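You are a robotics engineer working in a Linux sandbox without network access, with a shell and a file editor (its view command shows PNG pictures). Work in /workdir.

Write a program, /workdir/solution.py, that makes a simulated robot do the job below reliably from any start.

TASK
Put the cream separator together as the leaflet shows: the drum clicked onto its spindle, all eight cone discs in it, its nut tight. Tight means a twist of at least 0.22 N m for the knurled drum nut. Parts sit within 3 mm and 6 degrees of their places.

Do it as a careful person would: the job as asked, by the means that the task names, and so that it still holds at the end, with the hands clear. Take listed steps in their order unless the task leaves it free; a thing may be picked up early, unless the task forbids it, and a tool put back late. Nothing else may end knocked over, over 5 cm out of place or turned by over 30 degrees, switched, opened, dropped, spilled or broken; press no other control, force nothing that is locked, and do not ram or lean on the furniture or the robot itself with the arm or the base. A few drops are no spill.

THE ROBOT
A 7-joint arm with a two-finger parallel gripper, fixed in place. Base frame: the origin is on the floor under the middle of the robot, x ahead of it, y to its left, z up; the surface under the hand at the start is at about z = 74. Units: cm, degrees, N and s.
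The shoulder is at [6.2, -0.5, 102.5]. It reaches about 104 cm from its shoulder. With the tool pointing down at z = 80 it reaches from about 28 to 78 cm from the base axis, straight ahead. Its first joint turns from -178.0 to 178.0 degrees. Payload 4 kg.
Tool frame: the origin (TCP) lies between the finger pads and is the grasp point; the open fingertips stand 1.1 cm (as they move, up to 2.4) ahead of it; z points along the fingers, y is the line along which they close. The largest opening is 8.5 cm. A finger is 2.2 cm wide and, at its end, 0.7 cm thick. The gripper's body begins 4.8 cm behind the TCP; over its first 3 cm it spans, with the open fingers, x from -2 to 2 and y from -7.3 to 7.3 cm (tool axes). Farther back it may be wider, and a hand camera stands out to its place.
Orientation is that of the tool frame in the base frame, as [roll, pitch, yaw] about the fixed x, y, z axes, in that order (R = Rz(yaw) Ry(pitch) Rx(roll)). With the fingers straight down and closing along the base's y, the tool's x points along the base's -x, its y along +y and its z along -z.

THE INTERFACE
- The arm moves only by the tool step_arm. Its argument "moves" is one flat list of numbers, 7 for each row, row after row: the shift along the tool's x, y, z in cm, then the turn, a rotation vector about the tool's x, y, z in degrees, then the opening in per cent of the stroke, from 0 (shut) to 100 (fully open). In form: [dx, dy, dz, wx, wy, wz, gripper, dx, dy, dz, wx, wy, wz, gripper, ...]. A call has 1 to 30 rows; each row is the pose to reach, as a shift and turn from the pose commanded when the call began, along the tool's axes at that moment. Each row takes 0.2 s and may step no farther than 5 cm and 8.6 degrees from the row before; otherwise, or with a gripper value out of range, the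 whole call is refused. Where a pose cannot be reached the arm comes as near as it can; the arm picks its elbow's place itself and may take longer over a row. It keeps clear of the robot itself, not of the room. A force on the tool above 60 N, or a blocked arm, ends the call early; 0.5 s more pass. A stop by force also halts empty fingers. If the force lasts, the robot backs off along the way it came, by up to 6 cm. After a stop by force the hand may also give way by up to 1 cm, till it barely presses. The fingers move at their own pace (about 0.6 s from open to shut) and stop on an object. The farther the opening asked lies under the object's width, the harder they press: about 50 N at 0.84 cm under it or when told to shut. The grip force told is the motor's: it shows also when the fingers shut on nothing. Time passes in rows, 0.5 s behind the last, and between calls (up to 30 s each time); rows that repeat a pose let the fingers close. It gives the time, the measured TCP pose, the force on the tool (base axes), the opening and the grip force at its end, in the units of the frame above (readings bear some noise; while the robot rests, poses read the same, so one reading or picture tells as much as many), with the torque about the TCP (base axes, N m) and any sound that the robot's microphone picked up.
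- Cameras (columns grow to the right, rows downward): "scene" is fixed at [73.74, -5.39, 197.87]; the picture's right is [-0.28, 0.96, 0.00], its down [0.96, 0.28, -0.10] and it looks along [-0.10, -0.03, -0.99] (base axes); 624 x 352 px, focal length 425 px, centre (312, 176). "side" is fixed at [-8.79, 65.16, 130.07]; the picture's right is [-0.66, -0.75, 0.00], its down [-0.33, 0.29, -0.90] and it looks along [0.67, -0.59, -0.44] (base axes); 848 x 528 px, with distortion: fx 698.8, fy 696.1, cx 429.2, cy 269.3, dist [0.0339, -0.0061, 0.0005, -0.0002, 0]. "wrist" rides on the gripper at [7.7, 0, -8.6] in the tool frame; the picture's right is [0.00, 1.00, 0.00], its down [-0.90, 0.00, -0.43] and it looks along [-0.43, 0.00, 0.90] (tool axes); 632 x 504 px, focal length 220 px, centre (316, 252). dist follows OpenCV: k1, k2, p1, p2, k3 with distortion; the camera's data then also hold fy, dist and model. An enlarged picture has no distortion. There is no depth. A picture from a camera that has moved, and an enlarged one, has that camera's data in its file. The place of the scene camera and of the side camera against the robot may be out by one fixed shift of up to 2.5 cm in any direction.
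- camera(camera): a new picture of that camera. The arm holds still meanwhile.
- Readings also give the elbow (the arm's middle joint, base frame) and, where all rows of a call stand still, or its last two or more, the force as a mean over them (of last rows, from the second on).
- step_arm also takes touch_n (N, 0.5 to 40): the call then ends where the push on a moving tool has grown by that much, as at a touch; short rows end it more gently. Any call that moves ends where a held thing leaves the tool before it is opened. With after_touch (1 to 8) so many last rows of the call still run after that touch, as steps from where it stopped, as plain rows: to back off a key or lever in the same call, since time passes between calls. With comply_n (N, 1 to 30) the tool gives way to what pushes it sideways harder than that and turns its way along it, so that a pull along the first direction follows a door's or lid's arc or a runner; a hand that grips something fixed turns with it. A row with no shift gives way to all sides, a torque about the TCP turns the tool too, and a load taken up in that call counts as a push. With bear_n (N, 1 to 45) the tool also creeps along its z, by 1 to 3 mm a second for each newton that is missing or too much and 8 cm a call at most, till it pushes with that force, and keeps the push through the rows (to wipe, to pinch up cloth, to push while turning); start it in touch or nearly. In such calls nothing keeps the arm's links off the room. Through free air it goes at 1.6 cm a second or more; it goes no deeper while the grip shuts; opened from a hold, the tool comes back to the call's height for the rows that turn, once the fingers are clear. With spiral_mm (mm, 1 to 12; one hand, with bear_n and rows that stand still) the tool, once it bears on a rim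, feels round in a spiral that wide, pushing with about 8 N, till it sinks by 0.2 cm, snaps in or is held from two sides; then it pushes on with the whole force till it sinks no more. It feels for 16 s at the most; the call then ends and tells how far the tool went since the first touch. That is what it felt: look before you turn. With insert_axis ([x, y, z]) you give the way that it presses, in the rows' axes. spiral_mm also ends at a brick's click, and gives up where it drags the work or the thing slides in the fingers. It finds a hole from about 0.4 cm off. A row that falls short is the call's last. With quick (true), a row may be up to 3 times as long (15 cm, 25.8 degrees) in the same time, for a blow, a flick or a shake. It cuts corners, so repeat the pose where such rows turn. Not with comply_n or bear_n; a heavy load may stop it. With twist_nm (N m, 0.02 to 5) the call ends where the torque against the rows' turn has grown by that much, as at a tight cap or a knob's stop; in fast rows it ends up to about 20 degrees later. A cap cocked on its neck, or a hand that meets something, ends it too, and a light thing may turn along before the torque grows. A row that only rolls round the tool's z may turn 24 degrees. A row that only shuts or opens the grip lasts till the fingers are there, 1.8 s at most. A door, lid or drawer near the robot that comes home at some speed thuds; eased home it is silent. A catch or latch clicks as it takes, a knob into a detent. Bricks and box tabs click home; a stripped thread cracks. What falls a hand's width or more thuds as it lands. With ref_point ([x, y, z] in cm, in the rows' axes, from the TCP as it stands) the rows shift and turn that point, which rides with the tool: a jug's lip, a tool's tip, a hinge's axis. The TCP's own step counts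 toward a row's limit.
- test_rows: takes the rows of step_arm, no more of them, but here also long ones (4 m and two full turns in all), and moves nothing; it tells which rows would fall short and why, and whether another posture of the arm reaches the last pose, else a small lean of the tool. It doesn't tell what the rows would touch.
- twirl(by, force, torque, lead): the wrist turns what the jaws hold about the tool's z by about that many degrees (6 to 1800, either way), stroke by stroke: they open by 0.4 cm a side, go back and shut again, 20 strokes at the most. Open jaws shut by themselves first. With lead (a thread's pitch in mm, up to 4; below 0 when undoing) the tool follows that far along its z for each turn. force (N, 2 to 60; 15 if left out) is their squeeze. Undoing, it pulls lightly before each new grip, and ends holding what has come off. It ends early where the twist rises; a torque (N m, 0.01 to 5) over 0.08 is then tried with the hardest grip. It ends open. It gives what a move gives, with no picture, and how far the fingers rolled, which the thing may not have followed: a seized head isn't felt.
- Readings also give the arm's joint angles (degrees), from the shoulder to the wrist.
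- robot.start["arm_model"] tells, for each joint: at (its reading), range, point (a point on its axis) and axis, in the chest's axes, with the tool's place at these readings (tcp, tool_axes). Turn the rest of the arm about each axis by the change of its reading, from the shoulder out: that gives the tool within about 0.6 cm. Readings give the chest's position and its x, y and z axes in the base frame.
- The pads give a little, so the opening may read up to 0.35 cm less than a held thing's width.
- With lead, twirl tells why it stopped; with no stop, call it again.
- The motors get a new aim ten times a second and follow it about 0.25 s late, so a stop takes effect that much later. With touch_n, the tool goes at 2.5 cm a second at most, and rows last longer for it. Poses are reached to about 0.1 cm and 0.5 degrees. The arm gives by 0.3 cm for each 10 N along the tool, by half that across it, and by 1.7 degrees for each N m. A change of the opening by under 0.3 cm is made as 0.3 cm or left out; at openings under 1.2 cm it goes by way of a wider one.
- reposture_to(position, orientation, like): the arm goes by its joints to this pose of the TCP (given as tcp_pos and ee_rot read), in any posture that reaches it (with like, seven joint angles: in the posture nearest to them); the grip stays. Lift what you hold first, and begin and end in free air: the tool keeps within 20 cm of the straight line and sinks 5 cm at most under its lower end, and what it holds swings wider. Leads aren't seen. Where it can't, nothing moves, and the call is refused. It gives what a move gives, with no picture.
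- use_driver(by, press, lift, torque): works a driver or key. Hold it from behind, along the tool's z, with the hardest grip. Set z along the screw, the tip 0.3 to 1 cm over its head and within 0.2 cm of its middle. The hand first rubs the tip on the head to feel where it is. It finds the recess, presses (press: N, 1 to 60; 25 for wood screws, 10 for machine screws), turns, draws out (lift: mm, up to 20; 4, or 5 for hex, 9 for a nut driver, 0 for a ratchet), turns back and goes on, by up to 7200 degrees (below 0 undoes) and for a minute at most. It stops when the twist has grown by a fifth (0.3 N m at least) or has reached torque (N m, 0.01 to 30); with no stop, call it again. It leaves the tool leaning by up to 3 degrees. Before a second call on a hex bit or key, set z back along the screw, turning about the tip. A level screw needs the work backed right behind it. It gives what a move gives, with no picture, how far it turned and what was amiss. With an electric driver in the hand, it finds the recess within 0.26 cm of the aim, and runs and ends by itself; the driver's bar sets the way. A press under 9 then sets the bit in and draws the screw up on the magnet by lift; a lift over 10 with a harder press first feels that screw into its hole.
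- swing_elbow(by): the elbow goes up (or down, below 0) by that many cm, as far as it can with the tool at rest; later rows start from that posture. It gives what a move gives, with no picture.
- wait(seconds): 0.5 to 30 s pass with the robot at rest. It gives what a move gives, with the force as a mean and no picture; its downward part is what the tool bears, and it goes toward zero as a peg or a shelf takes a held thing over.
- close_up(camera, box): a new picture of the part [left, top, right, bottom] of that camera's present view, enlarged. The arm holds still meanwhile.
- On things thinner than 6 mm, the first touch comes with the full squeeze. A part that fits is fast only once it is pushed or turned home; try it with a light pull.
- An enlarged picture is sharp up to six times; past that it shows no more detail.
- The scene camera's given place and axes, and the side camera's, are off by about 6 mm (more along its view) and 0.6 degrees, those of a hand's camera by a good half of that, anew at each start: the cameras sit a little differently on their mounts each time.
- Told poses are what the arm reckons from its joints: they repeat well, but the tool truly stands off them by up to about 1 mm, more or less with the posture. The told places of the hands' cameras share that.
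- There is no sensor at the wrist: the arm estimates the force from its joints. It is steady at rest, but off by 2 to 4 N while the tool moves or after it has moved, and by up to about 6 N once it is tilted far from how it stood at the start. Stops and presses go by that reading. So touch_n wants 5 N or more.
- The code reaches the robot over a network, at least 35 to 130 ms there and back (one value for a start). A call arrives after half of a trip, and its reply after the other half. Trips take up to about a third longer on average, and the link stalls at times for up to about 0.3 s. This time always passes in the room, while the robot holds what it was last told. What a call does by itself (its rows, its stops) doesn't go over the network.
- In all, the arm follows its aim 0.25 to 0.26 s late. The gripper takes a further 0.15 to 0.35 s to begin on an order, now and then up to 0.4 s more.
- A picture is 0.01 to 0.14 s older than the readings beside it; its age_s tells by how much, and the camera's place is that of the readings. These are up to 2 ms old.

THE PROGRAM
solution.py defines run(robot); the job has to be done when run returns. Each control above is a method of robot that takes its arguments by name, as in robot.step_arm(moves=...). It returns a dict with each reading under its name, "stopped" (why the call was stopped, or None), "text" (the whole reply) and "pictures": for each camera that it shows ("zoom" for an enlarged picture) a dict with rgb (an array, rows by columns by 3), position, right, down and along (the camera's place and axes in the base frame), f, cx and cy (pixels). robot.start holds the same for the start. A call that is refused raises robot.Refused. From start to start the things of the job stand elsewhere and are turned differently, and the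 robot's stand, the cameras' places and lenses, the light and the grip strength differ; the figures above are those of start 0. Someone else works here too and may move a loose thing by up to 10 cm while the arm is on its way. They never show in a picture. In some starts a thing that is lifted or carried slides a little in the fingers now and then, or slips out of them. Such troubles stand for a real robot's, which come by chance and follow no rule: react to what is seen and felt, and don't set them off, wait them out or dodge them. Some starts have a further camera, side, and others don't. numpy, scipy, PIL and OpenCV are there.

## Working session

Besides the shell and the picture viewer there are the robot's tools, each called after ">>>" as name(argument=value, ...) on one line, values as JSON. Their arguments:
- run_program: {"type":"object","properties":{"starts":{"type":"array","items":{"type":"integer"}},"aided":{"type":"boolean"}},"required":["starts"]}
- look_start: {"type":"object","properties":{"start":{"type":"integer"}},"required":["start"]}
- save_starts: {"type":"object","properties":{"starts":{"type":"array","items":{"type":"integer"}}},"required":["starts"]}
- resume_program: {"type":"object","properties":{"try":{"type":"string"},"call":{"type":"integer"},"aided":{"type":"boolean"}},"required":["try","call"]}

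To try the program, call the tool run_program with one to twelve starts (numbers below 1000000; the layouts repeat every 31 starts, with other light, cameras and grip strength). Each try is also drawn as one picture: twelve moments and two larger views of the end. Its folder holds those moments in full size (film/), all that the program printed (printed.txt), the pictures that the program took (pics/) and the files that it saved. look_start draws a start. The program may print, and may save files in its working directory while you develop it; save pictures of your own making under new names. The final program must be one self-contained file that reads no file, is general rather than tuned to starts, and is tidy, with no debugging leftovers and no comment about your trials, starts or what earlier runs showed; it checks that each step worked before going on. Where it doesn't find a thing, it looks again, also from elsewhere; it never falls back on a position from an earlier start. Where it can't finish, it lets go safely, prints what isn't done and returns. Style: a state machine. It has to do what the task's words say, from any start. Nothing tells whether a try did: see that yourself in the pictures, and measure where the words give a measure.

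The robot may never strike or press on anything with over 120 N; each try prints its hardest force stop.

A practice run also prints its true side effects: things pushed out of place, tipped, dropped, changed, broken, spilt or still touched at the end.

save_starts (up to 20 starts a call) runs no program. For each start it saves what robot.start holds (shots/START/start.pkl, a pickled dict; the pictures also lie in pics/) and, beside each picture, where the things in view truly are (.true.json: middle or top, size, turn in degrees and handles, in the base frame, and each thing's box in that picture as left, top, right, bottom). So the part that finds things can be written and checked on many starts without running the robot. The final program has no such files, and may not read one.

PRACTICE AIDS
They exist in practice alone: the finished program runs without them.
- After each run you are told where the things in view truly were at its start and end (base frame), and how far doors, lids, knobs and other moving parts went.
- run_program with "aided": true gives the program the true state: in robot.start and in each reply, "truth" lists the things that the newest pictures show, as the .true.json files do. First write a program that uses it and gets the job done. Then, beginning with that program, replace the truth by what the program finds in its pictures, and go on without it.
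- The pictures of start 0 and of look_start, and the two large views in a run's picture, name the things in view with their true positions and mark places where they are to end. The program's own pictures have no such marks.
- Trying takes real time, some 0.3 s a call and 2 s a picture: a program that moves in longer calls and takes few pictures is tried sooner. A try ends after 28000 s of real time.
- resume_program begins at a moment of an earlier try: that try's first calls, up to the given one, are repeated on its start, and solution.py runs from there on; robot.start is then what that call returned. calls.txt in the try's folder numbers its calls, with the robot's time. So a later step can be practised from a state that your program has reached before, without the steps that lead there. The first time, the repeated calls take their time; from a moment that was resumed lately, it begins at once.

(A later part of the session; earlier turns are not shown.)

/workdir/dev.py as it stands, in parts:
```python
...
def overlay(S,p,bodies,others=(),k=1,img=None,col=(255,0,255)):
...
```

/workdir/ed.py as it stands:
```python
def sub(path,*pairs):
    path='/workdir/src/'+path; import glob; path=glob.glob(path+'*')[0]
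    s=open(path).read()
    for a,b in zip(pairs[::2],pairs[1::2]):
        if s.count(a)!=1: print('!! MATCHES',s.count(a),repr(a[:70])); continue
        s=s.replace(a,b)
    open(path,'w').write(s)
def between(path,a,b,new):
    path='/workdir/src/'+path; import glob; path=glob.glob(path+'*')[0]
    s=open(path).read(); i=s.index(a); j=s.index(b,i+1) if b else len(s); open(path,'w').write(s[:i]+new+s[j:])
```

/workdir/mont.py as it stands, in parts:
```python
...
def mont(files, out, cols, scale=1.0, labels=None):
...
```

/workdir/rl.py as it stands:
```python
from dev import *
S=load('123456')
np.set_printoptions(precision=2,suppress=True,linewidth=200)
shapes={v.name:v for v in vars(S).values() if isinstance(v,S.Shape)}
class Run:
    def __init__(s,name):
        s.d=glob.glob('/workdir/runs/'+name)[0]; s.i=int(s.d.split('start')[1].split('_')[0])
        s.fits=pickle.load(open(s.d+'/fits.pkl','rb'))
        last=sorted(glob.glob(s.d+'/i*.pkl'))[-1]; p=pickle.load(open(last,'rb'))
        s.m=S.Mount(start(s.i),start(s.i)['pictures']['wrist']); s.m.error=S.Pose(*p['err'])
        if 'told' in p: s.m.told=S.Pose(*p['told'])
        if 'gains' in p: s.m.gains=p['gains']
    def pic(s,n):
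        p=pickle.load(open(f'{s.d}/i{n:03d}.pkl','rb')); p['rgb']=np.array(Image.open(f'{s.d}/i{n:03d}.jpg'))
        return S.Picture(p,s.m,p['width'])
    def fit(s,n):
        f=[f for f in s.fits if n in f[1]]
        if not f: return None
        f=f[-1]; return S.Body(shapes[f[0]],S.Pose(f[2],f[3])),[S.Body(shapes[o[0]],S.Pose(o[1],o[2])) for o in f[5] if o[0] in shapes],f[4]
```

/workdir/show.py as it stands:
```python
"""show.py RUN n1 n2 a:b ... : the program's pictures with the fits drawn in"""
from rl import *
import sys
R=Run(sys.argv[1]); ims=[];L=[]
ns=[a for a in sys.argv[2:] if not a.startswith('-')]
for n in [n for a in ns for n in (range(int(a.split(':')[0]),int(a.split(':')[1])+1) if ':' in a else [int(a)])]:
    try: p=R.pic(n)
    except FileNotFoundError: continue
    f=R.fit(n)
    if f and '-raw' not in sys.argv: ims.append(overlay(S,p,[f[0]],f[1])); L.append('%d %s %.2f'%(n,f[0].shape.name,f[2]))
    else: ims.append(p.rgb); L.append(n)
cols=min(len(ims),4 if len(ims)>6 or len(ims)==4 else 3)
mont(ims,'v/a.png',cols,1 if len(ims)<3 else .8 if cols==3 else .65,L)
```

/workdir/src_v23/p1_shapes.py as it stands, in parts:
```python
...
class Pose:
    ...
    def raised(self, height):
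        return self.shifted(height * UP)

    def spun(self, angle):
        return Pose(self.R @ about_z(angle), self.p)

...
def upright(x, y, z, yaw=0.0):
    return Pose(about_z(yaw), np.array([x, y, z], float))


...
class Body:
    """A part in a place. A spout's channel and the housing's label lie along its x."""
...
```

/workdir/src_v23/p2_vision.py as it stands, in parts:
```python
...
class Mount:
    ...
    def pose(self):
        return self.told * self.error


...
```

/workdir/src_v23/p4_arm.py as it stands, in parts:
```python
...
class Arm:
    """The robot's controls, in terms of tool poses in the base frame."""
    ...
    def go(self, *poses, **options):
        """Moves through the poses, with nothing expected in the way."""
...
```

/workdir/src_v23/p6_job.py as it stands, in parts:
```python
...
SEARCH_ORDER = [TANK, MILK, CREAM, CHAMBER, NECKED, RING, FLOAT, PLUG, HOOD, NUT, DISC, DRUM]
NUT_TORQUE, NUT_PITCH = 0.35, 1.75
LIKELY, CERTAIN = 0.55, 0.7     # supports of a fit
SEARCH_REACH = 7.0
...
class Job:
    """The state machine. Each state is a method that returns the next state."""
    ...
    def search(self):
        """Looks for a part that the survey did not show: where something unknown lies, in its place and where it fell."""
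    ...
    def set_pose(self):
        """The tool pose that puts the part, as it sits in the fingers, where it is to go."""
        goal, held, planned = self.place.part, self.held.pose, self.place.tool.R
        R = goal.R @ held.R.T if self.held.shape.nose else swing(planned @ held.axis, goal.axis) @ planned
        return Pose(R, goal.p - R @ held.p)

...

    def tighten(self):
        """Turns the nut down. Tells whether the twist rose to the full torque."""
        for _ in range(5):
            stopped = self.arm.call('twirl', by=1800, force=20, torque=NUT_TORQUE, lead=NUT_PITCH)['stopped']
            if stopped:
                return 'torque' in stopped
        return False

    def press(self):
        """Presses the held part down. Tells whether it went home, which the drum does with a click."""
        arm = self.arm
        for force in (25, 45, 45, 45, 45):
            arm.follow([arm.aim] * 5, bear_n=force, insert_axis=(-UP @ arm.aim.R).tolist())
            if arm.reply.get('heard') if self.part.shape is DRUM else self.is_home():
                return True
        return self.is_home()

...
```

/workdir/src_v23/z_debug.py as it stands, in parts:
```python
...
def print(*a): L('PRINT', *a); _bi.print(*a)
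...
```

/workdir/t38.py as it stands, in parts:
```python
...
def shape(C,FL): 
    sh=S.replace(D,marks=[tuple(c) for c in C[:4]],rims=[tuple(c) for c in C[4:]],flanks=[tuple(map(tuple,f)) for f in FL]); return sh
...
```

```bash
cd /workdir && for f in runs/0{19,2[0-9]}_*/log.txt; do grep -B3 -E "^  c[0-9]+ t[0-9]+ twirl" $f | grep -E "^  c[0-9]+ " | python3 -c "
import sys,re
prev=None
for l in sys.stdin:
    p=[float(x) for x in re.search(r' p\[(.*?)\]',l).group(1).split()]; t=int(l.split()[1][1:])
    if ' twirl' in l and prev: print('$f'[5:-8],'%+.2f %+.2f %+.2f'%tuple(a-b for a,b in zip(p,prev)),t-pt,'s',F,q,re.sub(r'.*rolled: ','',l.strip())[:44].replace('| strokes:','').replace('| stopped:',''))
    prev=p; pt=t; F=re.search(r'F\[.*?\]',l).group(0); q=re.search(r'q\[.*?\]',l).group(0).split()[-1]
"; done; grep -n -i -A3 twirl runs/029_start98/calls.txt | head -20 | cut -c1-300
```

```text
019_start22 -0.07 -0.01 -0.30 71 s F[ 0 -1 -1] -176] 691.0  6  the twist at t
019_start23 +0.07 +0.00 -0.20 60 s F[-1  0  0] -167] 710.0  5
019_start23 -0.03 +0.01 -0.01 23 s F[-2  1  0] -158] 31.0  2  the twist at th
019_start24 -0.09 -0.01 -0.32 61 s F[0 1 1] -175] 720.0  5
019_start24 +0.01 +0.02 +0.00 22 s F[0 1 0] -175] 11.0  2  the twist at th
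019_start26 +0.03 +0.04 -0.30 61 s F[0 1 0] -175] 720.0  5
019_start26 +0.04 -0.06 +0.00 23 s F[0 2 1] -175] 22.0  2  the twist at th
020_start15 -0.07 -0.02 -0.30 60 s F[-1  0  2] -170] 720.0  5
020_start15 -0.01 -0.01 +0.01 22 s F[-1  0  2] -171] 21.0  2  the twist at th
020_start20 +0.02 +0.00 -0.28 61 s F[1 0 1] -172] 720.0  5
020_start20 -0.01 +0.00 +0.04 23 s F[1 0 1] -172] 21.0  2  the twist at th
020_start21 +0.00 +0.04 -0.29 69 s F[0 0 1] -175] 682.0  6  the twist at t
021_start0 +0.00 -0.01 -0.36 61 s F[ 0 -2  4] -173] 720.0  5
021_start0 +0.01 -0.02 +0.05 22 s F[1 2 2] -171] 11.0  2  the twist at th
023_start27 +0.03 -0.01 -0.38 68 s F[-1  0  0] -176] 682.0  6  the twist at t
023_start28 +0.02 +0.02 -0.27 60 s F[0 0 0] -176] 720.0  5
023_start28 +0.02 -0.04 +0.03 24 s F[ 1 -1  0] -175] 1.0  2  the twist at the
023_start29 +0.03 -0.07 -0.27 61 s F[0 1 1] -175] 720.0  5
023_start29 -0.02 +0.04 +0.07 21 s F[ 2  3 -2] -175] 1.0  2  the twist at the
023_start30 +0.01 +0.00 -0.18 61 s F[ 2  0 -2] -176] 720.0  5
023_start30 -0.02 +0.02 +0.04 24 s F[ 2  2 -1] -175] 32.0  2  the twist at th
023_start41 +0.00 +0.07 -0.29 60 s F[ 2 -2  3] -160] 720.0  5
023_start41 +0.04 -0.04 +0.02 24 s F[ 1 -1  2] -160] 31.0  2  the twist at th
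023_start44 +0.03 -0.06 -0.31 60 s F[3 0 1] -175] 710.0  5
023_start44 +0.02 +0.01 +0.04 22 s F[ 2  1 -2] -174] 11.0  2  the twist at th
024_start35 -0.01 -0.12 +0.05 61 s F[-3  0  4] -175] 720.0  5
024_start35 +0.01 -0.08 +0.09 62 s F[-2 -2  2] -176] 720.0  5
024_start35 +0.08 +0.10 -0.01 61 s F[-3  0  2] -176] 720.0  5
024_start35 -0.07 +0.00 +0.06 61 s F[-1  0  2] -175] 720.0  5
024_start35 +0.02 +0.09 -0.13 250 s F[-3  1  0] -175] 940.0  6
024_start35 +0.14 -0.11 +0.16 62 s F[-1  1  3] -175] 720.0  5
024_start35 -0.09 +0.08 +0.06 62 s F[-1  1  1] -175] 720.0  5
024_start35 +0.03 +0.05 +0.22 63 s F[-2 -1  2] -175] 720.0  5
024_start35 +0.07 -0.05 +0.12 62 s F[-1  0  2] -175] 720.0  5
029_start100 +0.00 +0.00 -0.38 61 s F[0 0 2] -175] 720.0  5
029_start100 -0.02 +0.05 -0.03 22 s F[1 0 2] -176] 2.0  2  the twist at the
029_start102 -0.02 +0.05 -0.30 61 s F[1 1 0] -175] 720.0  5
029_start102 +0.01 -0.02 +0.04 23 s F[0 1 0] -175] 17.0  2  the twist at th
029_start103 +0.03 -0.05 -0.28 60 s F[ 2  1 -1] -168] 710.0  5
029_start103 -0.05 +0.02 +0.01 23 s F[ 1 -2  0] -160] 31.0  2  the twist at th
029_start104 +0.02 -0.04 -0.30 70 s F[-2  0 -2] -175] 681.0  6  the twist at t
029_start93 +0.06 -0.02 -0.39 62 s F[ 0 -1  0] -171] 720.0  5
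029_start93 -0.01 +0.00 -0.03 22 s F[3 0 1] -172] 21.0  2  the twist at th
029_start94 -0.02 +0.10 -0.41 61 s F[-2  1  0] -170] 720.0  5
029_start94 +0.01 -0.02 +0.08 22 s F[1 1 0] -172] 21.0  2  the twist at th
029_start96 +0.00 +0.04 -0.54 66 s F[ 0 -1 -1] -175] 499.0  7
029_start96 +0.03 -0.05 -0.10 39 s F[ 0 -2 -2] -175] 224.0  4  the twist at t
029_start97 -0.06 -0.03 -0.37 73 s F[ 2 -1  1] -150] 741.0  6  the twist at t
029_start98 -0.70 -0.86 +0.77 157 s F[ 1  2 -1] -2] 454.0  8  the grip shut 
029_start98 +2.46 -1.71 +0.00 174 s F[ 0  0 -2] -3] 794.0  7  the twist at t
029_start99 +0.05 -0.03 -0.32 60 s F[-1 -1  0] -175] 720.0  5
029_start99 +0.02 +0.00 +0.01 22 s F[0 0 0] -175] 1.0  2  the twist at the
339:339 674.0 s twirl
340-340 675.6 s step_arm
341-341 676.9 s step_arm
342-342 677.9 s step_arm
--
378:378 831.1 s twirl
379-379 832.7 s step_arm
380-380 834.1 s step_arm
381-381 835.1 s step_arm
--
418:418 1004.9 s twirl
419-419 1006.1 s step_arm
420-420 1007.3 s step_arm
421-421 1007.4 s close_up
```

```bash
cd /workdir && for r in 029_start98 029_start96 029_start94; do echo $r; grep -B6 -A1 -E "^  c[0-9]+ t[0-9]+ twirl" runs/$r/log.txt | grep -E "^  c[0-9]+ |STOP|held" | sed "s/{'by.*75}//; s/stopped in row.*//; s/mean force.*//" | cut -c1-200; done; ls runs/029_start98/ | grep -v "^i[0-9]" | head -20 | tr '\n' ' '; python3 show.py 029_start98 95 96 105 109 110 120 124 125
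```

```text
029_start98
  c336 t612 step_1  p[58.39  2.13 22.17] e[-0.04 -0.02 -0.02] 0.3 F[ 0  0 -1] w3.83/43 q[ -3  34  -9  76   4  71 -10] 
  c337 t613 step_1  p[58.43  2.17 22.27] e[-0.02 -0.    0.04] 0.3 F[ 0  1 -2] w3.83/43 q[-3 33 -9 77  5 70 -9] 
  c338 t616 step_15 {'touch_n': 6.5} p[58.43  2.21 21.19] e[-0.01  0.04  0.81] 0.2 F[1 2 1] w3.83/43 q[-3 34 -9 77  5 69 -9] 
  held [-0.07 -0.11 -0.04] 0.5
STOP the grip shut on nothing [-0.36, 0.17, -0.04]
  c339 t674 twirl  p[56.68  4.79 19.5 ] F[ 1  2 -1] w0.00/32 q[ 42  50  76  84 -49  84  -2] 
  c340 t676 step_2  p[56.63  4.84 19.51] e[-0.05  0.05  0.01] 0.1 F[ 0  1 -1] w4.99/0 q[ 42  50  76  84 -49  84  -2] 
  c375 t759 step_6 {'touch_n': 9} p[58.33  2.3  21.05] e[ 0.01 -0.01  0.02] 0.2 F[1 0 0] w5.05/0 q[-11  35 -22  79  12  68  20] 
  c376 t760 step_1  p[58.33  2.31 21.06] e[0.01 0.   0.03] 0.2 F[0 0 0] w5.05/0 q[-11  35 -22  79  12  68  20] 
  c377 t761 step_2  p[58.4   2.21 21.09] e[ 0.08 -0.1   0.05] 0.1 F[ 2 -2  1] w3.83/41 q[-11  35 -22  79  12  68  20] 
  held [-0.02 -0.12  0.06] 0.1
STOP the grip shut on nothing [-0.1, 0.13, 0.04]
  c378 t831 twirl  p[55.98  3.93 20.27] F[ 0  0 -2] w0.00/36 q[ 42  47  74  86 -47  82  -3] 
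  c379 t833 step_2  p[55.98  3.93 20.27] e[0. 0. 0.] 0.0 F[ 0  0 -2] w4.96/0 q[ 42  47  74  86 -47  82  -3] 
  c415 t931 step_6 {'touch_n': 9} p[58.32  2.32 20.68] e[-0.01 -0.01 -0.03] 0.2 F[ 0  0 -2] w5.05/0 q[-14  37 -30  78  19  70 -20] 
  c416 t932 step_1  p[58.31  2.33 20.68] e[-0.02  0.   -0.03] 0.3 F[ 0  1 -3] w5.05/0 q[-14  37 -30  78  19  70 -21] 
  c417 t933 step_2  p[58.29  2.26 20.7 ] e[-0.04 -0.07 -0.  ] 0.4 F[-1 -2 -1] w3.77/39 q[-14  37 -30  78  19  70 -21] 
  held [ 0.05 -0.09 -0.01] 0.5
STOP the twist at the wrist rose to the torque asked for [-0.12, 0.07, -0.16]
  c418 t1005 twirl  p[58.44  2.22 20.27] F[ 0  1 -1] w5.68/0 q[  7  34   8  79  -4  68 -29] 
029_start96
  c343 t633 step_1  p[53.36 12.18 22.19] e[-0.05 -0.05 -0.02] 0.4 F[ 0  0 -1] w3.80/39 q[  7  29 -12  84   7  68  -2] 
  c344 t637 step_14 {'touch_n': 6.5} p[53.48 12.24 21.17] e[0.07 0.01 0.78] 0.3 F[ 1  0 -2] w3.72/37 q[  7  30 -12  85   7  66  -2] 
  held [ 0.03 -0.01 -0.1 ] 0.3
STOP None [0.02, 0.1, -0.03]
  c345 t702 twirl  p[53.39 12.2  20.75] F[ 0 -1 -1] w5.68/0 q[  49   39   61   88  -36   74 -175] 
STOP None [0.15, -0.14, -0.08]
  c346 t768 twirl  p[53.39 12.24 20.21] F[ 0 -2 -2] w5.68/0 q[  56   59   94   89  -60   94 -175] 
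STOP the twist at the wrist rose to the torque asked for [-0.02, -0.15, -0.09]
  c347 t807 twirl  p[53.42 12.19 20.11] F[ 0 -1 -1] w5.68/0 q[ 36  32  35  88 -20  67 -19] 
029_start94
  c342 t628 step_1  p[58.24 -2.75 22.19] e[-0.03 -0.01 -0.  ] 0.1 F[0 2 0] w3.84/42 q[  9  34  21  77 -12  72  14] 
  c343 t631 step_14 {'touch_n': 6.5} p[58.29 -2.8  21.08] e[ 0.02 -0.06  0.69] 0.0 F[-2  0  2] w3.84/42 q[  9  35  21  78 -12  71  14] 
  held [ 0.08 -0.02 -0.09] 0.8
STOP None [-0.26, -0.14, -0.04]
  c344 t697 twirl  p[58.32 -2.84 20.49] F[-2  1  0] w5.76/0 q[  24   41   51   80  -32   75 -170] 
STOP None [-0.21, 0.04, 0.01]
  c345 t758 twirl  p[58.3  -2.74 20.08] F[1 1 0] w5.72/0 q[  24   40   50   80  -30   73 -172] 
STOP the twist at the wrist rose to the torque asked for [-0.3, -0.04, -0.08]
  c346 t780 twirl  p[58.31 -2.76 20.16] F[ 0  2 -1] w5.68/0 q[  4  34  12  79  -7  68 -39] 
calls.txt film film.png fits.pkl log.txt pics printed.txt scene_c024.pkl scene_c030.pkl scene_c054.pkl scene_c079.pkl scene_c100.pkl scene_c121.pkl scene_c144.pkl scene_c165.pkl scene_c187.pkl scene_c209.pkl scene_c230.pkl scene_c251.pkl scene_c273.pkl 
```

View /workdir/v/a.png

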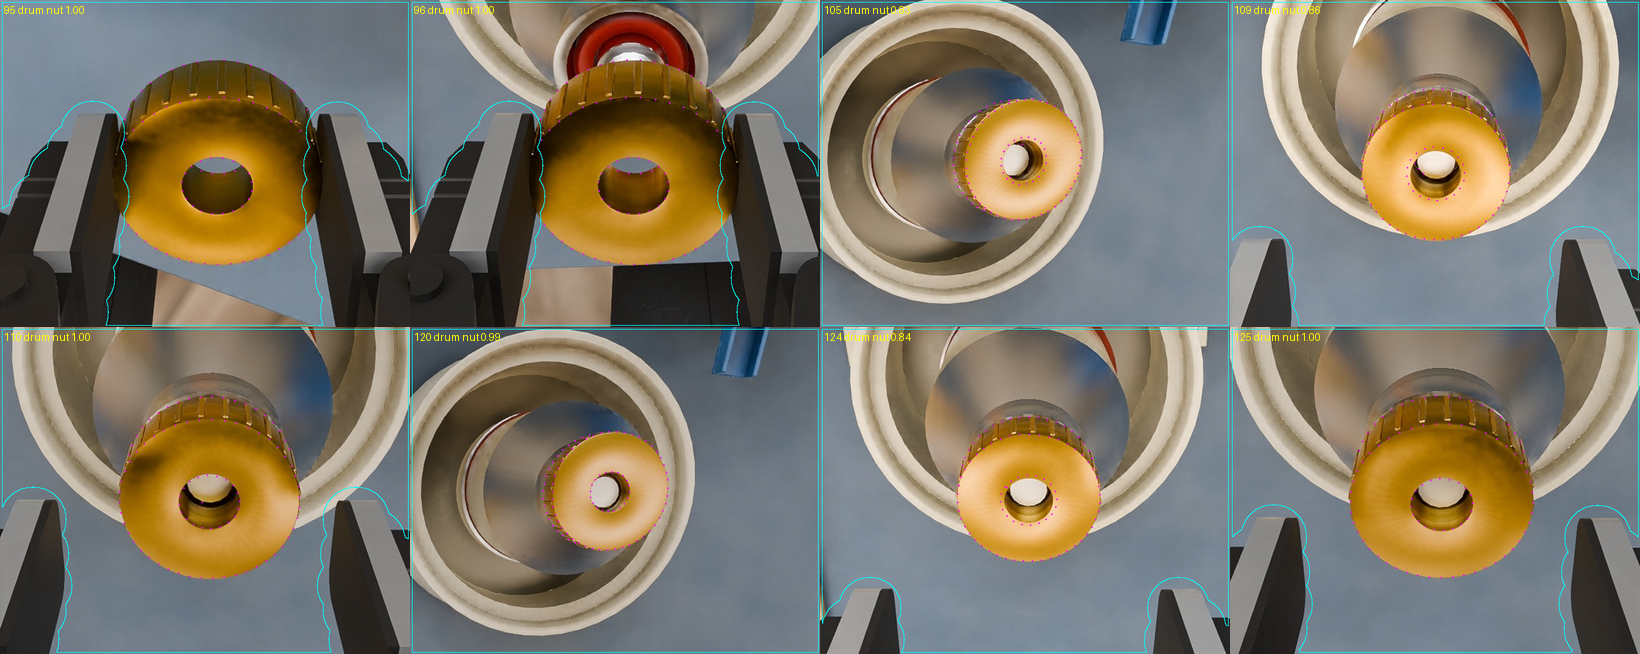

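```bash
cd /workdir && cat > solution.py <<'E'
import numpy as np
def run(robot):
    def show(tag,r):
        print(tag,'t%.0f'%r['time'],np.round(r['tcp_pos'],2),np.round(r['ee_rot']).astype(int),np.round(r['joint angles']).astype(int),r['wrist_torque'],r['width'],r.get('fingers rolled'),r.get('strokes'),r['stopped'])
    show('0',robot.start)
    for k in range(9):
        r=robot.twirl(by=120,force=20,torque=0.35,lead=1.75); show('tw',r)
        if r['stopped']: break
E
```

```text
(no output)
```

>>> resume_program(try="029_start98", call=338)

```text
start 98: the program ran to its end; ended at 797 s after 9 calls; force stops 0; side effects: none; picture: runs/030_start98/film.png
truly, at the start (base frame, cm): rubber ring middle [58.0, 33.6, 76.0], turned -94.0 degrees; cone disc middle [41.7, 45.2, 77.1], turned -94.0 degrees; cone disc middle [41.1, 36.7, 77.1], turned -94.0 degrees; cone disc middle [40.6, 28.2, 77.1], turned -94.0 degrees; cone disc middle [40.1, 19.7, 77.1], turned -94.0 degrees; cone disc middle [50.1, 44.7, 77.1], turned -94.0 degrees; cone disc middle [49.6, 36.2, 77.1], turned -94.0 degrees; cone disc middle [49.1, 27.7, 77.1], turned -94.0 degrees; cone disc middle [48.6, 19.2, 77.1], turned -94.0 degrees; necked disc middle [58.6, 44.1, 77.8], turned -94.0 degrees; drum hood middle [41.4, -19.1, 78.4], turned -90.0 degrees; milk spout middle [68.5, -12.8, 78.2], turned -115.0 degrees; cream spout middle [72.9, -34.3, 75.8], turned 67.0 degrees; float chamber middle [44.8, -32.9, 75.9], turned -77.0 degrees; float middle [68.8, 11.9, 75.1], turned 0.0 degrees; milk tank middle [50.6, -53.3, 78.2], turned 172.0 degrees
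truly, at the end (base frame, cm): rubber ring middle [58.4, 2.1, 82.8], turned -151.0 degrees; cone disc middle [58.4, 2.2, 88.4], turned -154.0 degrees; cone disc middle [58.4, 2.2, 87.1], turned -139.0 degrees; cone disc middle [58.4, 2.2, 86.0], turned -139.0 degrees; cone disc middle [58.4, 2.1, 84.7], turned -127.0 degrees; cone disc middle [58.4, 2.2, 87.7], turned -139.0 degrees; cone disc middle [58.4, 2.2, 86.5], turned -139.0 degrees; cone disc middle [58.4, 2.1, 85.3], turned -122.0 degrees; cone disc middle [58.4, 2.1, 84.1], turned -123.0 degrees; necked disc middle [58.4, 2.2, 89.8], turned -139.0 degrees; drum hood middle [58.4, 2.2, 87.4], turned -60.0 degrees; milk spout middle [68.5, -12.8, 78.2], turned -115.0 degrees; cream spout middle [72.9, -34.3, 75.8], turned 67.0 degrees; float chamber middle [44.8, -32.9, 75.9], turned -77.0 degrees; float middle [68.8, 11.9, 75.1], turned 0.0 degrees; milk tank middle [50.6, -53.3, 78.2], turned 172.0 degrees
0 t616 [58.44  2.2  95.17] [-180    0   -3] [-3 34 -9 77  5 69 -9] [-0.21, -0.08, 0.02] 3.83 None None stopped in row 12: the force on the tool changed by as much as was asked; the commanded pose now lies on the row's line, as far along as the tool got
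tw t624 [58.39  2.19 95.11] [ 180    0 -124] [  16   34   25   79  -15   70 -114] [-0.11, 0.07, 0.13] 5.77 120.0 2 None
tw t640 [58.4   2.22 95.08] [180   0 176] [  25   37   40   79  -24   72 -167] [-0.29, 0.01, -0.15] 5.77 120.0 2 None
tw t662 [58.48  2.21 95.1 ] [-180    0  176] [  25   37   41   79  -24   72 -166] [-0.23, -0.04, -0.08] 5.77 120.0 2 None
tw t685 [58.37  2.25 95.1 ] [-180    1  176] [  26   37   42   80  -25   72 -166] [-0.08, -0.18, -0.1] 5.77 120.0 2 None
tw t707 [58.39  2.15 95.02] [-179    0  176] [  26   38   42   80  -25   72 -166] [-0.13, 0.16, 0.03] 5.77 120.0 2 None
tw t730 [58.43  2.24 95.02] [-180    0  176] [  27   38   43   79  -25   73 -166] [-0.09, 0.11, -0.17] 5.77 120.0 2 None
tw t752 [58.46  2.24 94.95] [-179    0  176] [  27   38   43   79  -25   73 -166] [-0.16, -0.04, -0.03] 5.77 120.0 2 None
tw t775 [58.47  2.22 94.86] [-180    0  176] [  26   38   43   79  -26   73 -166] [0.19, 0.1, 0.05] 5.77 120.0 2 None
tw t797 [58.39  2.23 94.89] [180   0 176] [  26   38   43   79  -26   74 -166] [-0.01, 0.04, -0.07] 5.77 120.0 2 None
```

```bash
cd /workdir && python3 - <<'E'
from ed import *
between('p6',"    def tighten(self):","    def press(self):",'''    def tighten(self):
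        """Turns the nut down, stroke by stroke. Tells whether the twist rose to the full torque twice running."""
        arm, first, tight = self.arm, self.arm.pose, 0
        travel = first.p[2] - self.set_pose().p[2]
        for stroke in range(1, NUT_STROKES):
            stopped = arm.call('twirl', by=NUT_STROKE, force=20, torque=NUT_TORQUE, lead=NUT_PITCH)['stopped']
            tight = tight + 1 if stopped else 0
            if stopped and 'torque' not in stopped or tight == 2:
                return 'torque' in stopped
            arm.opening = arm.width
            middle = first.raised(-min(stroke * NUT_STROKE / 360 * NUT_PITCH / 10, travel))
            arm.go(middle, middle.spun(-NUT_STROKE / 2))
        return False

''')
sub('p6',"NUT_TORQUE, NUT_PITCH = 0.35, 1.75\n","NUT_TORQUE, NUT_PITCH = 0.35, 1.75     # N m, mm\nNUT_STROKE, NUT_STROKES = 130, 24\n")
E
cat src/p[1-6]*.py > solution.py; cat >> solution.py <<'E'
def run(robot):
    J=Job(robot); z=J.arm.pose.p[2]-0.8; J.arm.opening=2.8
    J.set_pose=lambda: upright(0,0,z)
    _c=Arm.call
    def call(self,c,**a):
        r=_c(self,c,**a)
        if c=='twirl': print('t%.0f'%r['time'],np.round(r['tcp_pos'],2),np.round(r['joint angles']).astype(int),r['width'],r.get('fingers rolled'),r.get('strokes'),r['stopped'])
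        return r
    Arm.call=call
    print(J.tighten())
E
```

```text
(no output)
```

>>> resume_program(try="029_start98", call=338)

```text
start 98: the program ran to its end; ended at 814 s after 30 calls; force stops 0; side effects: none; picture: runs/031_start98/film.png
truly, at the start (base frame, cm): rubber ring middle [58.0, 33.6, 76.0], turned -94.0 degrees; cone disc middle [41.7, 45.2, 77.1], turned -94.0 degrees; cone disc middle [41.1, 36.7, 77.1], turned -94.0 degrees; cone disc middle [40.6, 28.2, 77.1], turned -94.0 degrees; cone disc middle [40.1, 19.7, 77.1], turned -94.0 degrees; cone disc middle [50.1, 44.7, 77.1], turned -94.0 degrees; cone disc middle [49.6, 36.2, 77.1], turned -94.0 degrees; cone disc middle [49.1, 27.7, 77.1], turned -94.0 degrees; cone disc middle [48.6, 19.2, 77.1], turned -94.0 degrees; necked disc middle [58.6, 44.1, 77.8], turned -94.0 degrees; drum hood middle [41.4, -19.1, 78.4], turned -90.0 degrees; milk spout middle [68.5, -12.8, 78.2], turned -115.0 degrees; cream spout middle [72.9, -34.3, 75.8], turned 67.0 degrees; float chamber middle [44.8, -32.9, 75.9], turned -77.0 degrees; float middle [68.8, 11.9, 75.1], turned 0.0 degrees; milk tank middle [50.6, -53.3, 78.2], turned 172.0 degrees
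truly, at the end (base frame, cm): rubber ring middle [58.4, 2.1, 82.8], turned -151.0 degrees; drum hood middle [58.4, 2.2, 87.4], turned -60.0 degrees; milk spout middle [68.5, -12.8, 78.2], turned -115.0 degrees; cream spout middle [72.9, -34.3, 75.8], turned 67.0 degrees; float chamber middle [44.8, -32.9, 75.9], turned -77.0 degrees; float middle [68.8, 11.9, 75.1], turned 0.0 degrees; milk tank middle [50.6, -53.3, 78.2], turned 172.0 degrees; tap peg middle [57.4, 18.7, 79.4], turned -94.0 degrees; drum base middle [58.4, 2.2, 86.5], turned -99.0 degrees; knurled drum nut middle [58.4, 2.2, 92.4], turned -22.0 degrees; drying board middle [49.8, 31.9, 76.1], turned -94.0 degrees; separator leaflet middle [90.0, 30.6, 87.3], turned -99.0 degrees
t625 [58.42  2.2  95.11] [  18   35   27   79  -16   70 -123] 5.77 130.0 2 None
t642 [58.42  2.21 94.99] [ 10  34  14  78  -9  69 -63] 5.68 130.0 2 None
t656 [58.42  2.26 95.04] [ 11  34  15  78  -9  69 -63] 5.77 130.0 2 None
t669 [58.43  2.14 94.87] [ 11  34  15  78  -9  69 -63] 5.77 130.0 2 None
t683 [58.41  2.14 94.89] [ 11  34  15  78 -10  69 -63] 5.68 130.0 2 None
t696 [58.43  2.18 94.78] [ 11  34  16  78 -10  70 -63] 5.77 130.0 2 None
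t710 [58.41  2.16 94.73] [ 11  34  16  79 -10  68 -62] 5.77 130.0 2 None
t723 [58.45  2.1  94.7 ] [ 11  34  16  78 -10  69 -62] 5.68 130.0 2 None
t737 [58.42  2.2  94.57] [ 12  34  16  79 -10  68 -62] 5.77 130.0 2 None
t750 [58.43  2.22 94.53] [ 12  34  16  78 -10  69 -62] 5.77 130.0 2 None
t763 [58.43  2.17 94.49] [ 12  34  16  79 -10  68 -63] 5.68 130.0 2 None
t777 [58.43  2.22 94.41] [ 12  34  16  79 -10  69 -62] 5.77 130.0 2 None
t798 [58.41  2.19 94.41] [-2 34 -6 79  3 67 18] 5.71 93.0 3 the twist at the wrist rose to the torque asked for
t814 [58.48  2.27 94.43] [ -6  35 -14  78   8  68  46] 5.68 2.0 2 the twist at the wrist rose to the torque asked for
True
```

```bash
cd /workdir && sed -n '/^PLAN plug/,$p' runs/029_start93/log.txt | grep -E "PRINT|fit plug|^[A-Z]|touch_n': 6.5|bear|plan|SLID|held" | sed 's/ q\[.*\] / /; s/mean force.*//; s/stopped in row.*//; s/moved.*tilt/tilt/' | cut -c1-135 | head -64; grep -E "fit milk tank" runs/029_start93/log.txt | tail -3 | cut -c1-150; python3 show.py 029_start93 143:146 150 151
```

```text
PLAN plug (c484)
  plan final=True plug side 165 lean 8 r0 h8.1 tilt 0>0 | [58.45 -2.64 97.25] side 180 drop 0.0 rise 9.7 cost 0.4 0.5 cpu 0.5
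APPROACH plug (c484)
  fit plug i[141] sup 0.91 q0.56 n89 p[63.03 12.1   0.74] rel[ 4.58 14.74  0.69] tilt 0.3
  fit plug i[141, 142] sup 0.93 q0.57 n182 p[63.02 12.09  0.78] rel[ 4.58 14.73  0.73] tilt 0.2
  fit plug i[142] sup 0.91 q0.54 n93 p[63.  12.1  0.8] rel[ 4.55 14.73  0.75] tilt 0.0
GRASP plug (c490)
  fit plug i[143] sup 0.74 q0.43 n57 p[63.1  12.26  6.76] rel[ 4.65 14.9   6.71] tilt 0.5
  held [ 0.1  -0.17  0.02] 0.9
CARRY plug (c497)
SET plug (c498)
  fit plug i[144] sup 0.89 q0.53 n56 p[59.48 -2.68 33.52] rel[ 1.04 -0.04 33.47] tilt 4.7
  SLID q 0.46 -> 0.53 [ 0.81  0.05 -0.51]
  c502 t1077 step_30 {'touch_n': 6.5} p[57.83 -2.76 34.43] e[-0.06 -0.02  1.39] 0.2 F[2 0 1] w2.16/33 
  fit plug i[145] sup 0.86 q0.53 n59 p[58.49 -2.56 26.68] rel[ 0.05  0.08 26.63] tilt 0.6
  c508 t1083 step_21 {'touch_n': 6.5} p[57.75 -2.72 34.42] e[-0.02  0.05  2.33] 0.3 F[ 3 -1  3] w2.16/33 
  fit plug i[146] sup 0.88 q0.53 n58 p[58.29 -2.63 26.72] rel[-0.15  0.01 26.67] tilt 0.1
  c513 t1088 step_19 {'touch_n': 6.5} p[57.99 -2.75 34.4 ] e[-0.01 -0.    2.3 ] 0.2 F[2 1 2] w2.16/33 
  fit plug i[147] sup 0.88 q0.53 n58 p[58.51 -2.6  26.68] rel[ 0.07  0.03 26.63] tilt 0.0
  c518 t1093 step_21 {'touch_n': 6.5} p[57.87 -2.81 34.42] e[-0.03 -0.07  2.33] 0.3 F[ 0 -1  2] w2.16/33 
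  fit plug i[148] sup 0.88 q0.53 n59 p[58.43 -2.64 26.69] rel[-0.02  0.   26.64] tilt 0.2
  c523 t1098 step_21 {'touch_n': 6.5} p[57.86 -2.67 34.41] e[ 0.02 -0.01  2.31] 0.5 F[ 0 -1  2] w2.16/33 
  fit plug i[149] sup 0.86 q0.54 n59 p[58.39 -2.44 26.65] rel[-0.06  0.2  26.59] tilt 0.3
  c528 t1103 step_20 {'touch_n': 6.5} p[57.74 -2.85 34.4 ] e[-0.08  0.02  2.22] 0.3 F[ 0 -2  2] w2.16/33 
  fit plug i[150] sup 0.88 q0.54 n59 p[58.34 -2.71 26.67] rel[-0.1  -0.07 26.62] tilt 0.2
  c535 t1111 step_21 {'touch_n': 6.5} p[57.94 -2.68 34.41] e[-0.01 -0.05  2.33] 0.3 F[ 1 -2  2] w2.16/33 
  fit plug i[151] sup 0.86 q0.54 n59 p[58.54 -2.51 26.65] rel[ 0.09  0.13 26.6 ] tilt 0.3
  c541 t1117 step_20 {'touch_n': 6.5} p[57.84 -2.83 34.41] e[-0.09  0.01  2.25] 0.5 F[ 1 -1  1] w2.16/33 
PRINT set: the plug catches on its way down
RECOVER plug (c542)
  c544 t1128 step_23 {'touch_n': 6.5} p[ 51.1  -23.88   9.4 ] e[-0.12  0.08  1.04] 0.1 F[ 2 -2  1] w2.16/33 
SURVEY plug (c546)
CHOOSE plug (c558)
  fit plug i[157, 158, 159] sup 0.89 q0.44 n309 p[ 50.4 -23.8   0.6] rel[ -8.05 -21.16   0.55] tilt 86.2
  fit plug i[157, 158, 159] sup 0.89 q0.44 n309 p[ 50.4 -23.8   0.6] rel[ -8.05 -21.16   0.55] tilt 86.2
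PLAN plug (c565)
  plan final=False plug side 180 lean 84 r0 h8.0 tilt 85>85 | [ 54.26 -22.01  74.5 ] side 180 drop 0.0 rise 4.0 cost 2.5 2.7 cpu 0.9
APPROACH plug (c565)
  fit plug i[161] sup 0.94 q0.46 n108 p[ 50.38 -24.05   0.49] rel[ -8.07 -21.41   0.44] tilt 85.1
  fit plug i[161, 162] sup 0.81 q0.41 n216 p[ 50.37 -23.89   0.51] rel[ -8.08 -21.25   0.46] tilt 85.2
  fit plug i[162] sup 0.84 q0.41 n108 p[ 50.36 -23.87   0.5 ] rel[ -8.08 -21.24   0.45] tilt 85.1
GRASP plug (c571)
  fit plug i[163] sup 0.84 q0.48 n77 p[ 50.29 -23.74   6.57] rel[ -8.15 -21.11   6.52] tilt 85.7
  held [-0.07 -0.13 -0.04] 0.5
CARRY plug (c578)
SET plug (c580)
  fit plug i[164] sup 0.79 q0.44 n76 p[ 54.13 -21.94   4.44] rel[ -4.31 -19.3    4.39] tilt 85.0
  c586 t1215 step_17 {'touch_n': 6.5} p[ 50.36 -29.03   3.38] e[ 0.05 -0.01  0.05] 0.3 F[ 1 -3  2] w2.16/33 
  held [-0.05 -0.02 -0.03] 0.5
RELEASE plug (c586)
CHECK plug (c588)
  fit plug i[165] sup 0.96 q0.45 n108 p[ 54.31 -22.03   0.5 ] rel[ -4.13 -19.39   0.45] tilt 85.2
PLAN plug (c589)
  plan final=True plug side 180 lean 44 r0 h8.0 tilt 85>0 | [58.45 -2.64 97.25] side 180 drop 0.0 rise 9.7 cost 6.0 5.4 cpu 0.4
APPROACH plug (c589)
  fit plug i[167] sup 0.92 q0.47 n98 p[ 54.38 -21.95   0.51] rel[ -4.07 -19.32   0.46] tilt 85.2
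  fit plug i[167, 168] sup 0.95 q0.51 n177 p[ 54.36 -21.96   0.54] rel[ -4.09 -19.32   0.49] tilt 85.3
  fit plug i[168] sup 0.97 q0.49 n80 p[ 54.36 -21.95   0.51] rel[ -4.09 -19.32   0.46] tilt 85.1
GRASP plug (c595)
  fit plug i[169] sup 0.98 q0.48 n43 p[ 54.33 -21.94   6.64] rel[ -4.12 -19.3    6.58] tilt 85.3
  held [-0.07  0.03 -0.07] 0.1
CARRY plug (c602)
SET plug (c604)
  fit plug i[170] sup 0.95 q0.52 n39 p[58.26 -2.7  33.03] rel[-0.18 -0.07 32.97] tilt 1.0
  fit milk tank i[137] sup 0.96 q0.66 n197 p[ 45.98 -56.77   5.93] rel[-12.47 -54.14   5.88] moved[0.13 0.15 0.  ] tilt 0.7
  fit milk tank i[138] sup 0.94 q0.63 n197 p[58.5  -2.58 25.13] rel[ 0.06  0.05 25.08] moved[ 0.05  0.03 -0.01] tilt 0.1
  fit milk tank i[139] sup 0.90 q0.62 n293 p[58.42 -2.59 22.94] rel[-0.02  0.05 22.88] moved[-0.02  0.05 -0.02] tilt 0.2
```

View /workdir/v/a.png

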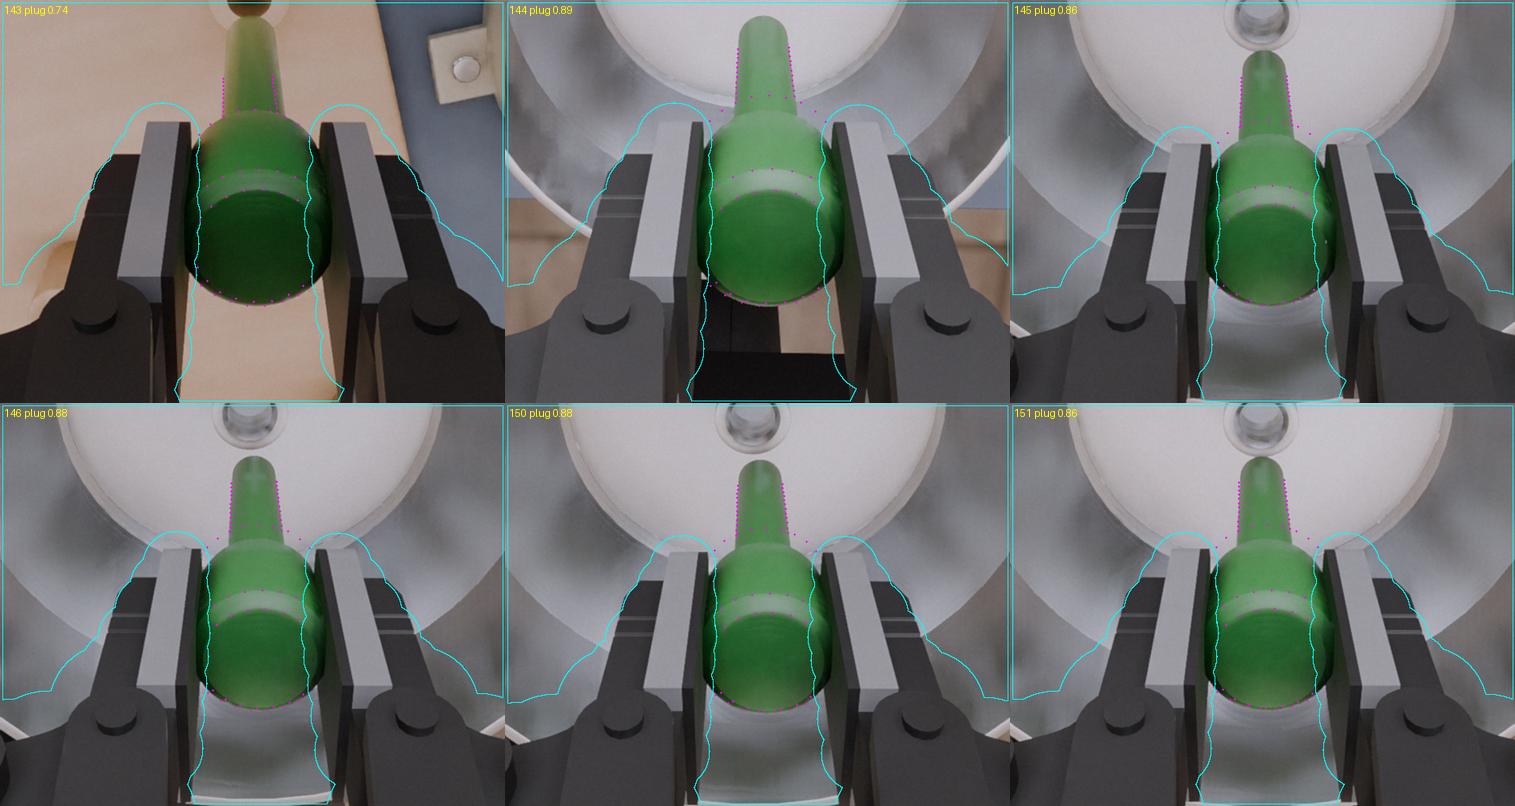

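```bash
cd /workdir && cat > t42.py <<'E'
from rl import *
R=Run('029_start93'); ims=[]
for n in (158,161,167,170):
    p=R.pic(n); b=R.fit(n)[0]; ims.append(overlay(S,p,[S.Body(b.shape.traced,b.pose)],k=1))
mont(ims,'v/a.png',2,1.2,[158,161,167,170])
E
python3 t42.py
```

```text
(no output)
```

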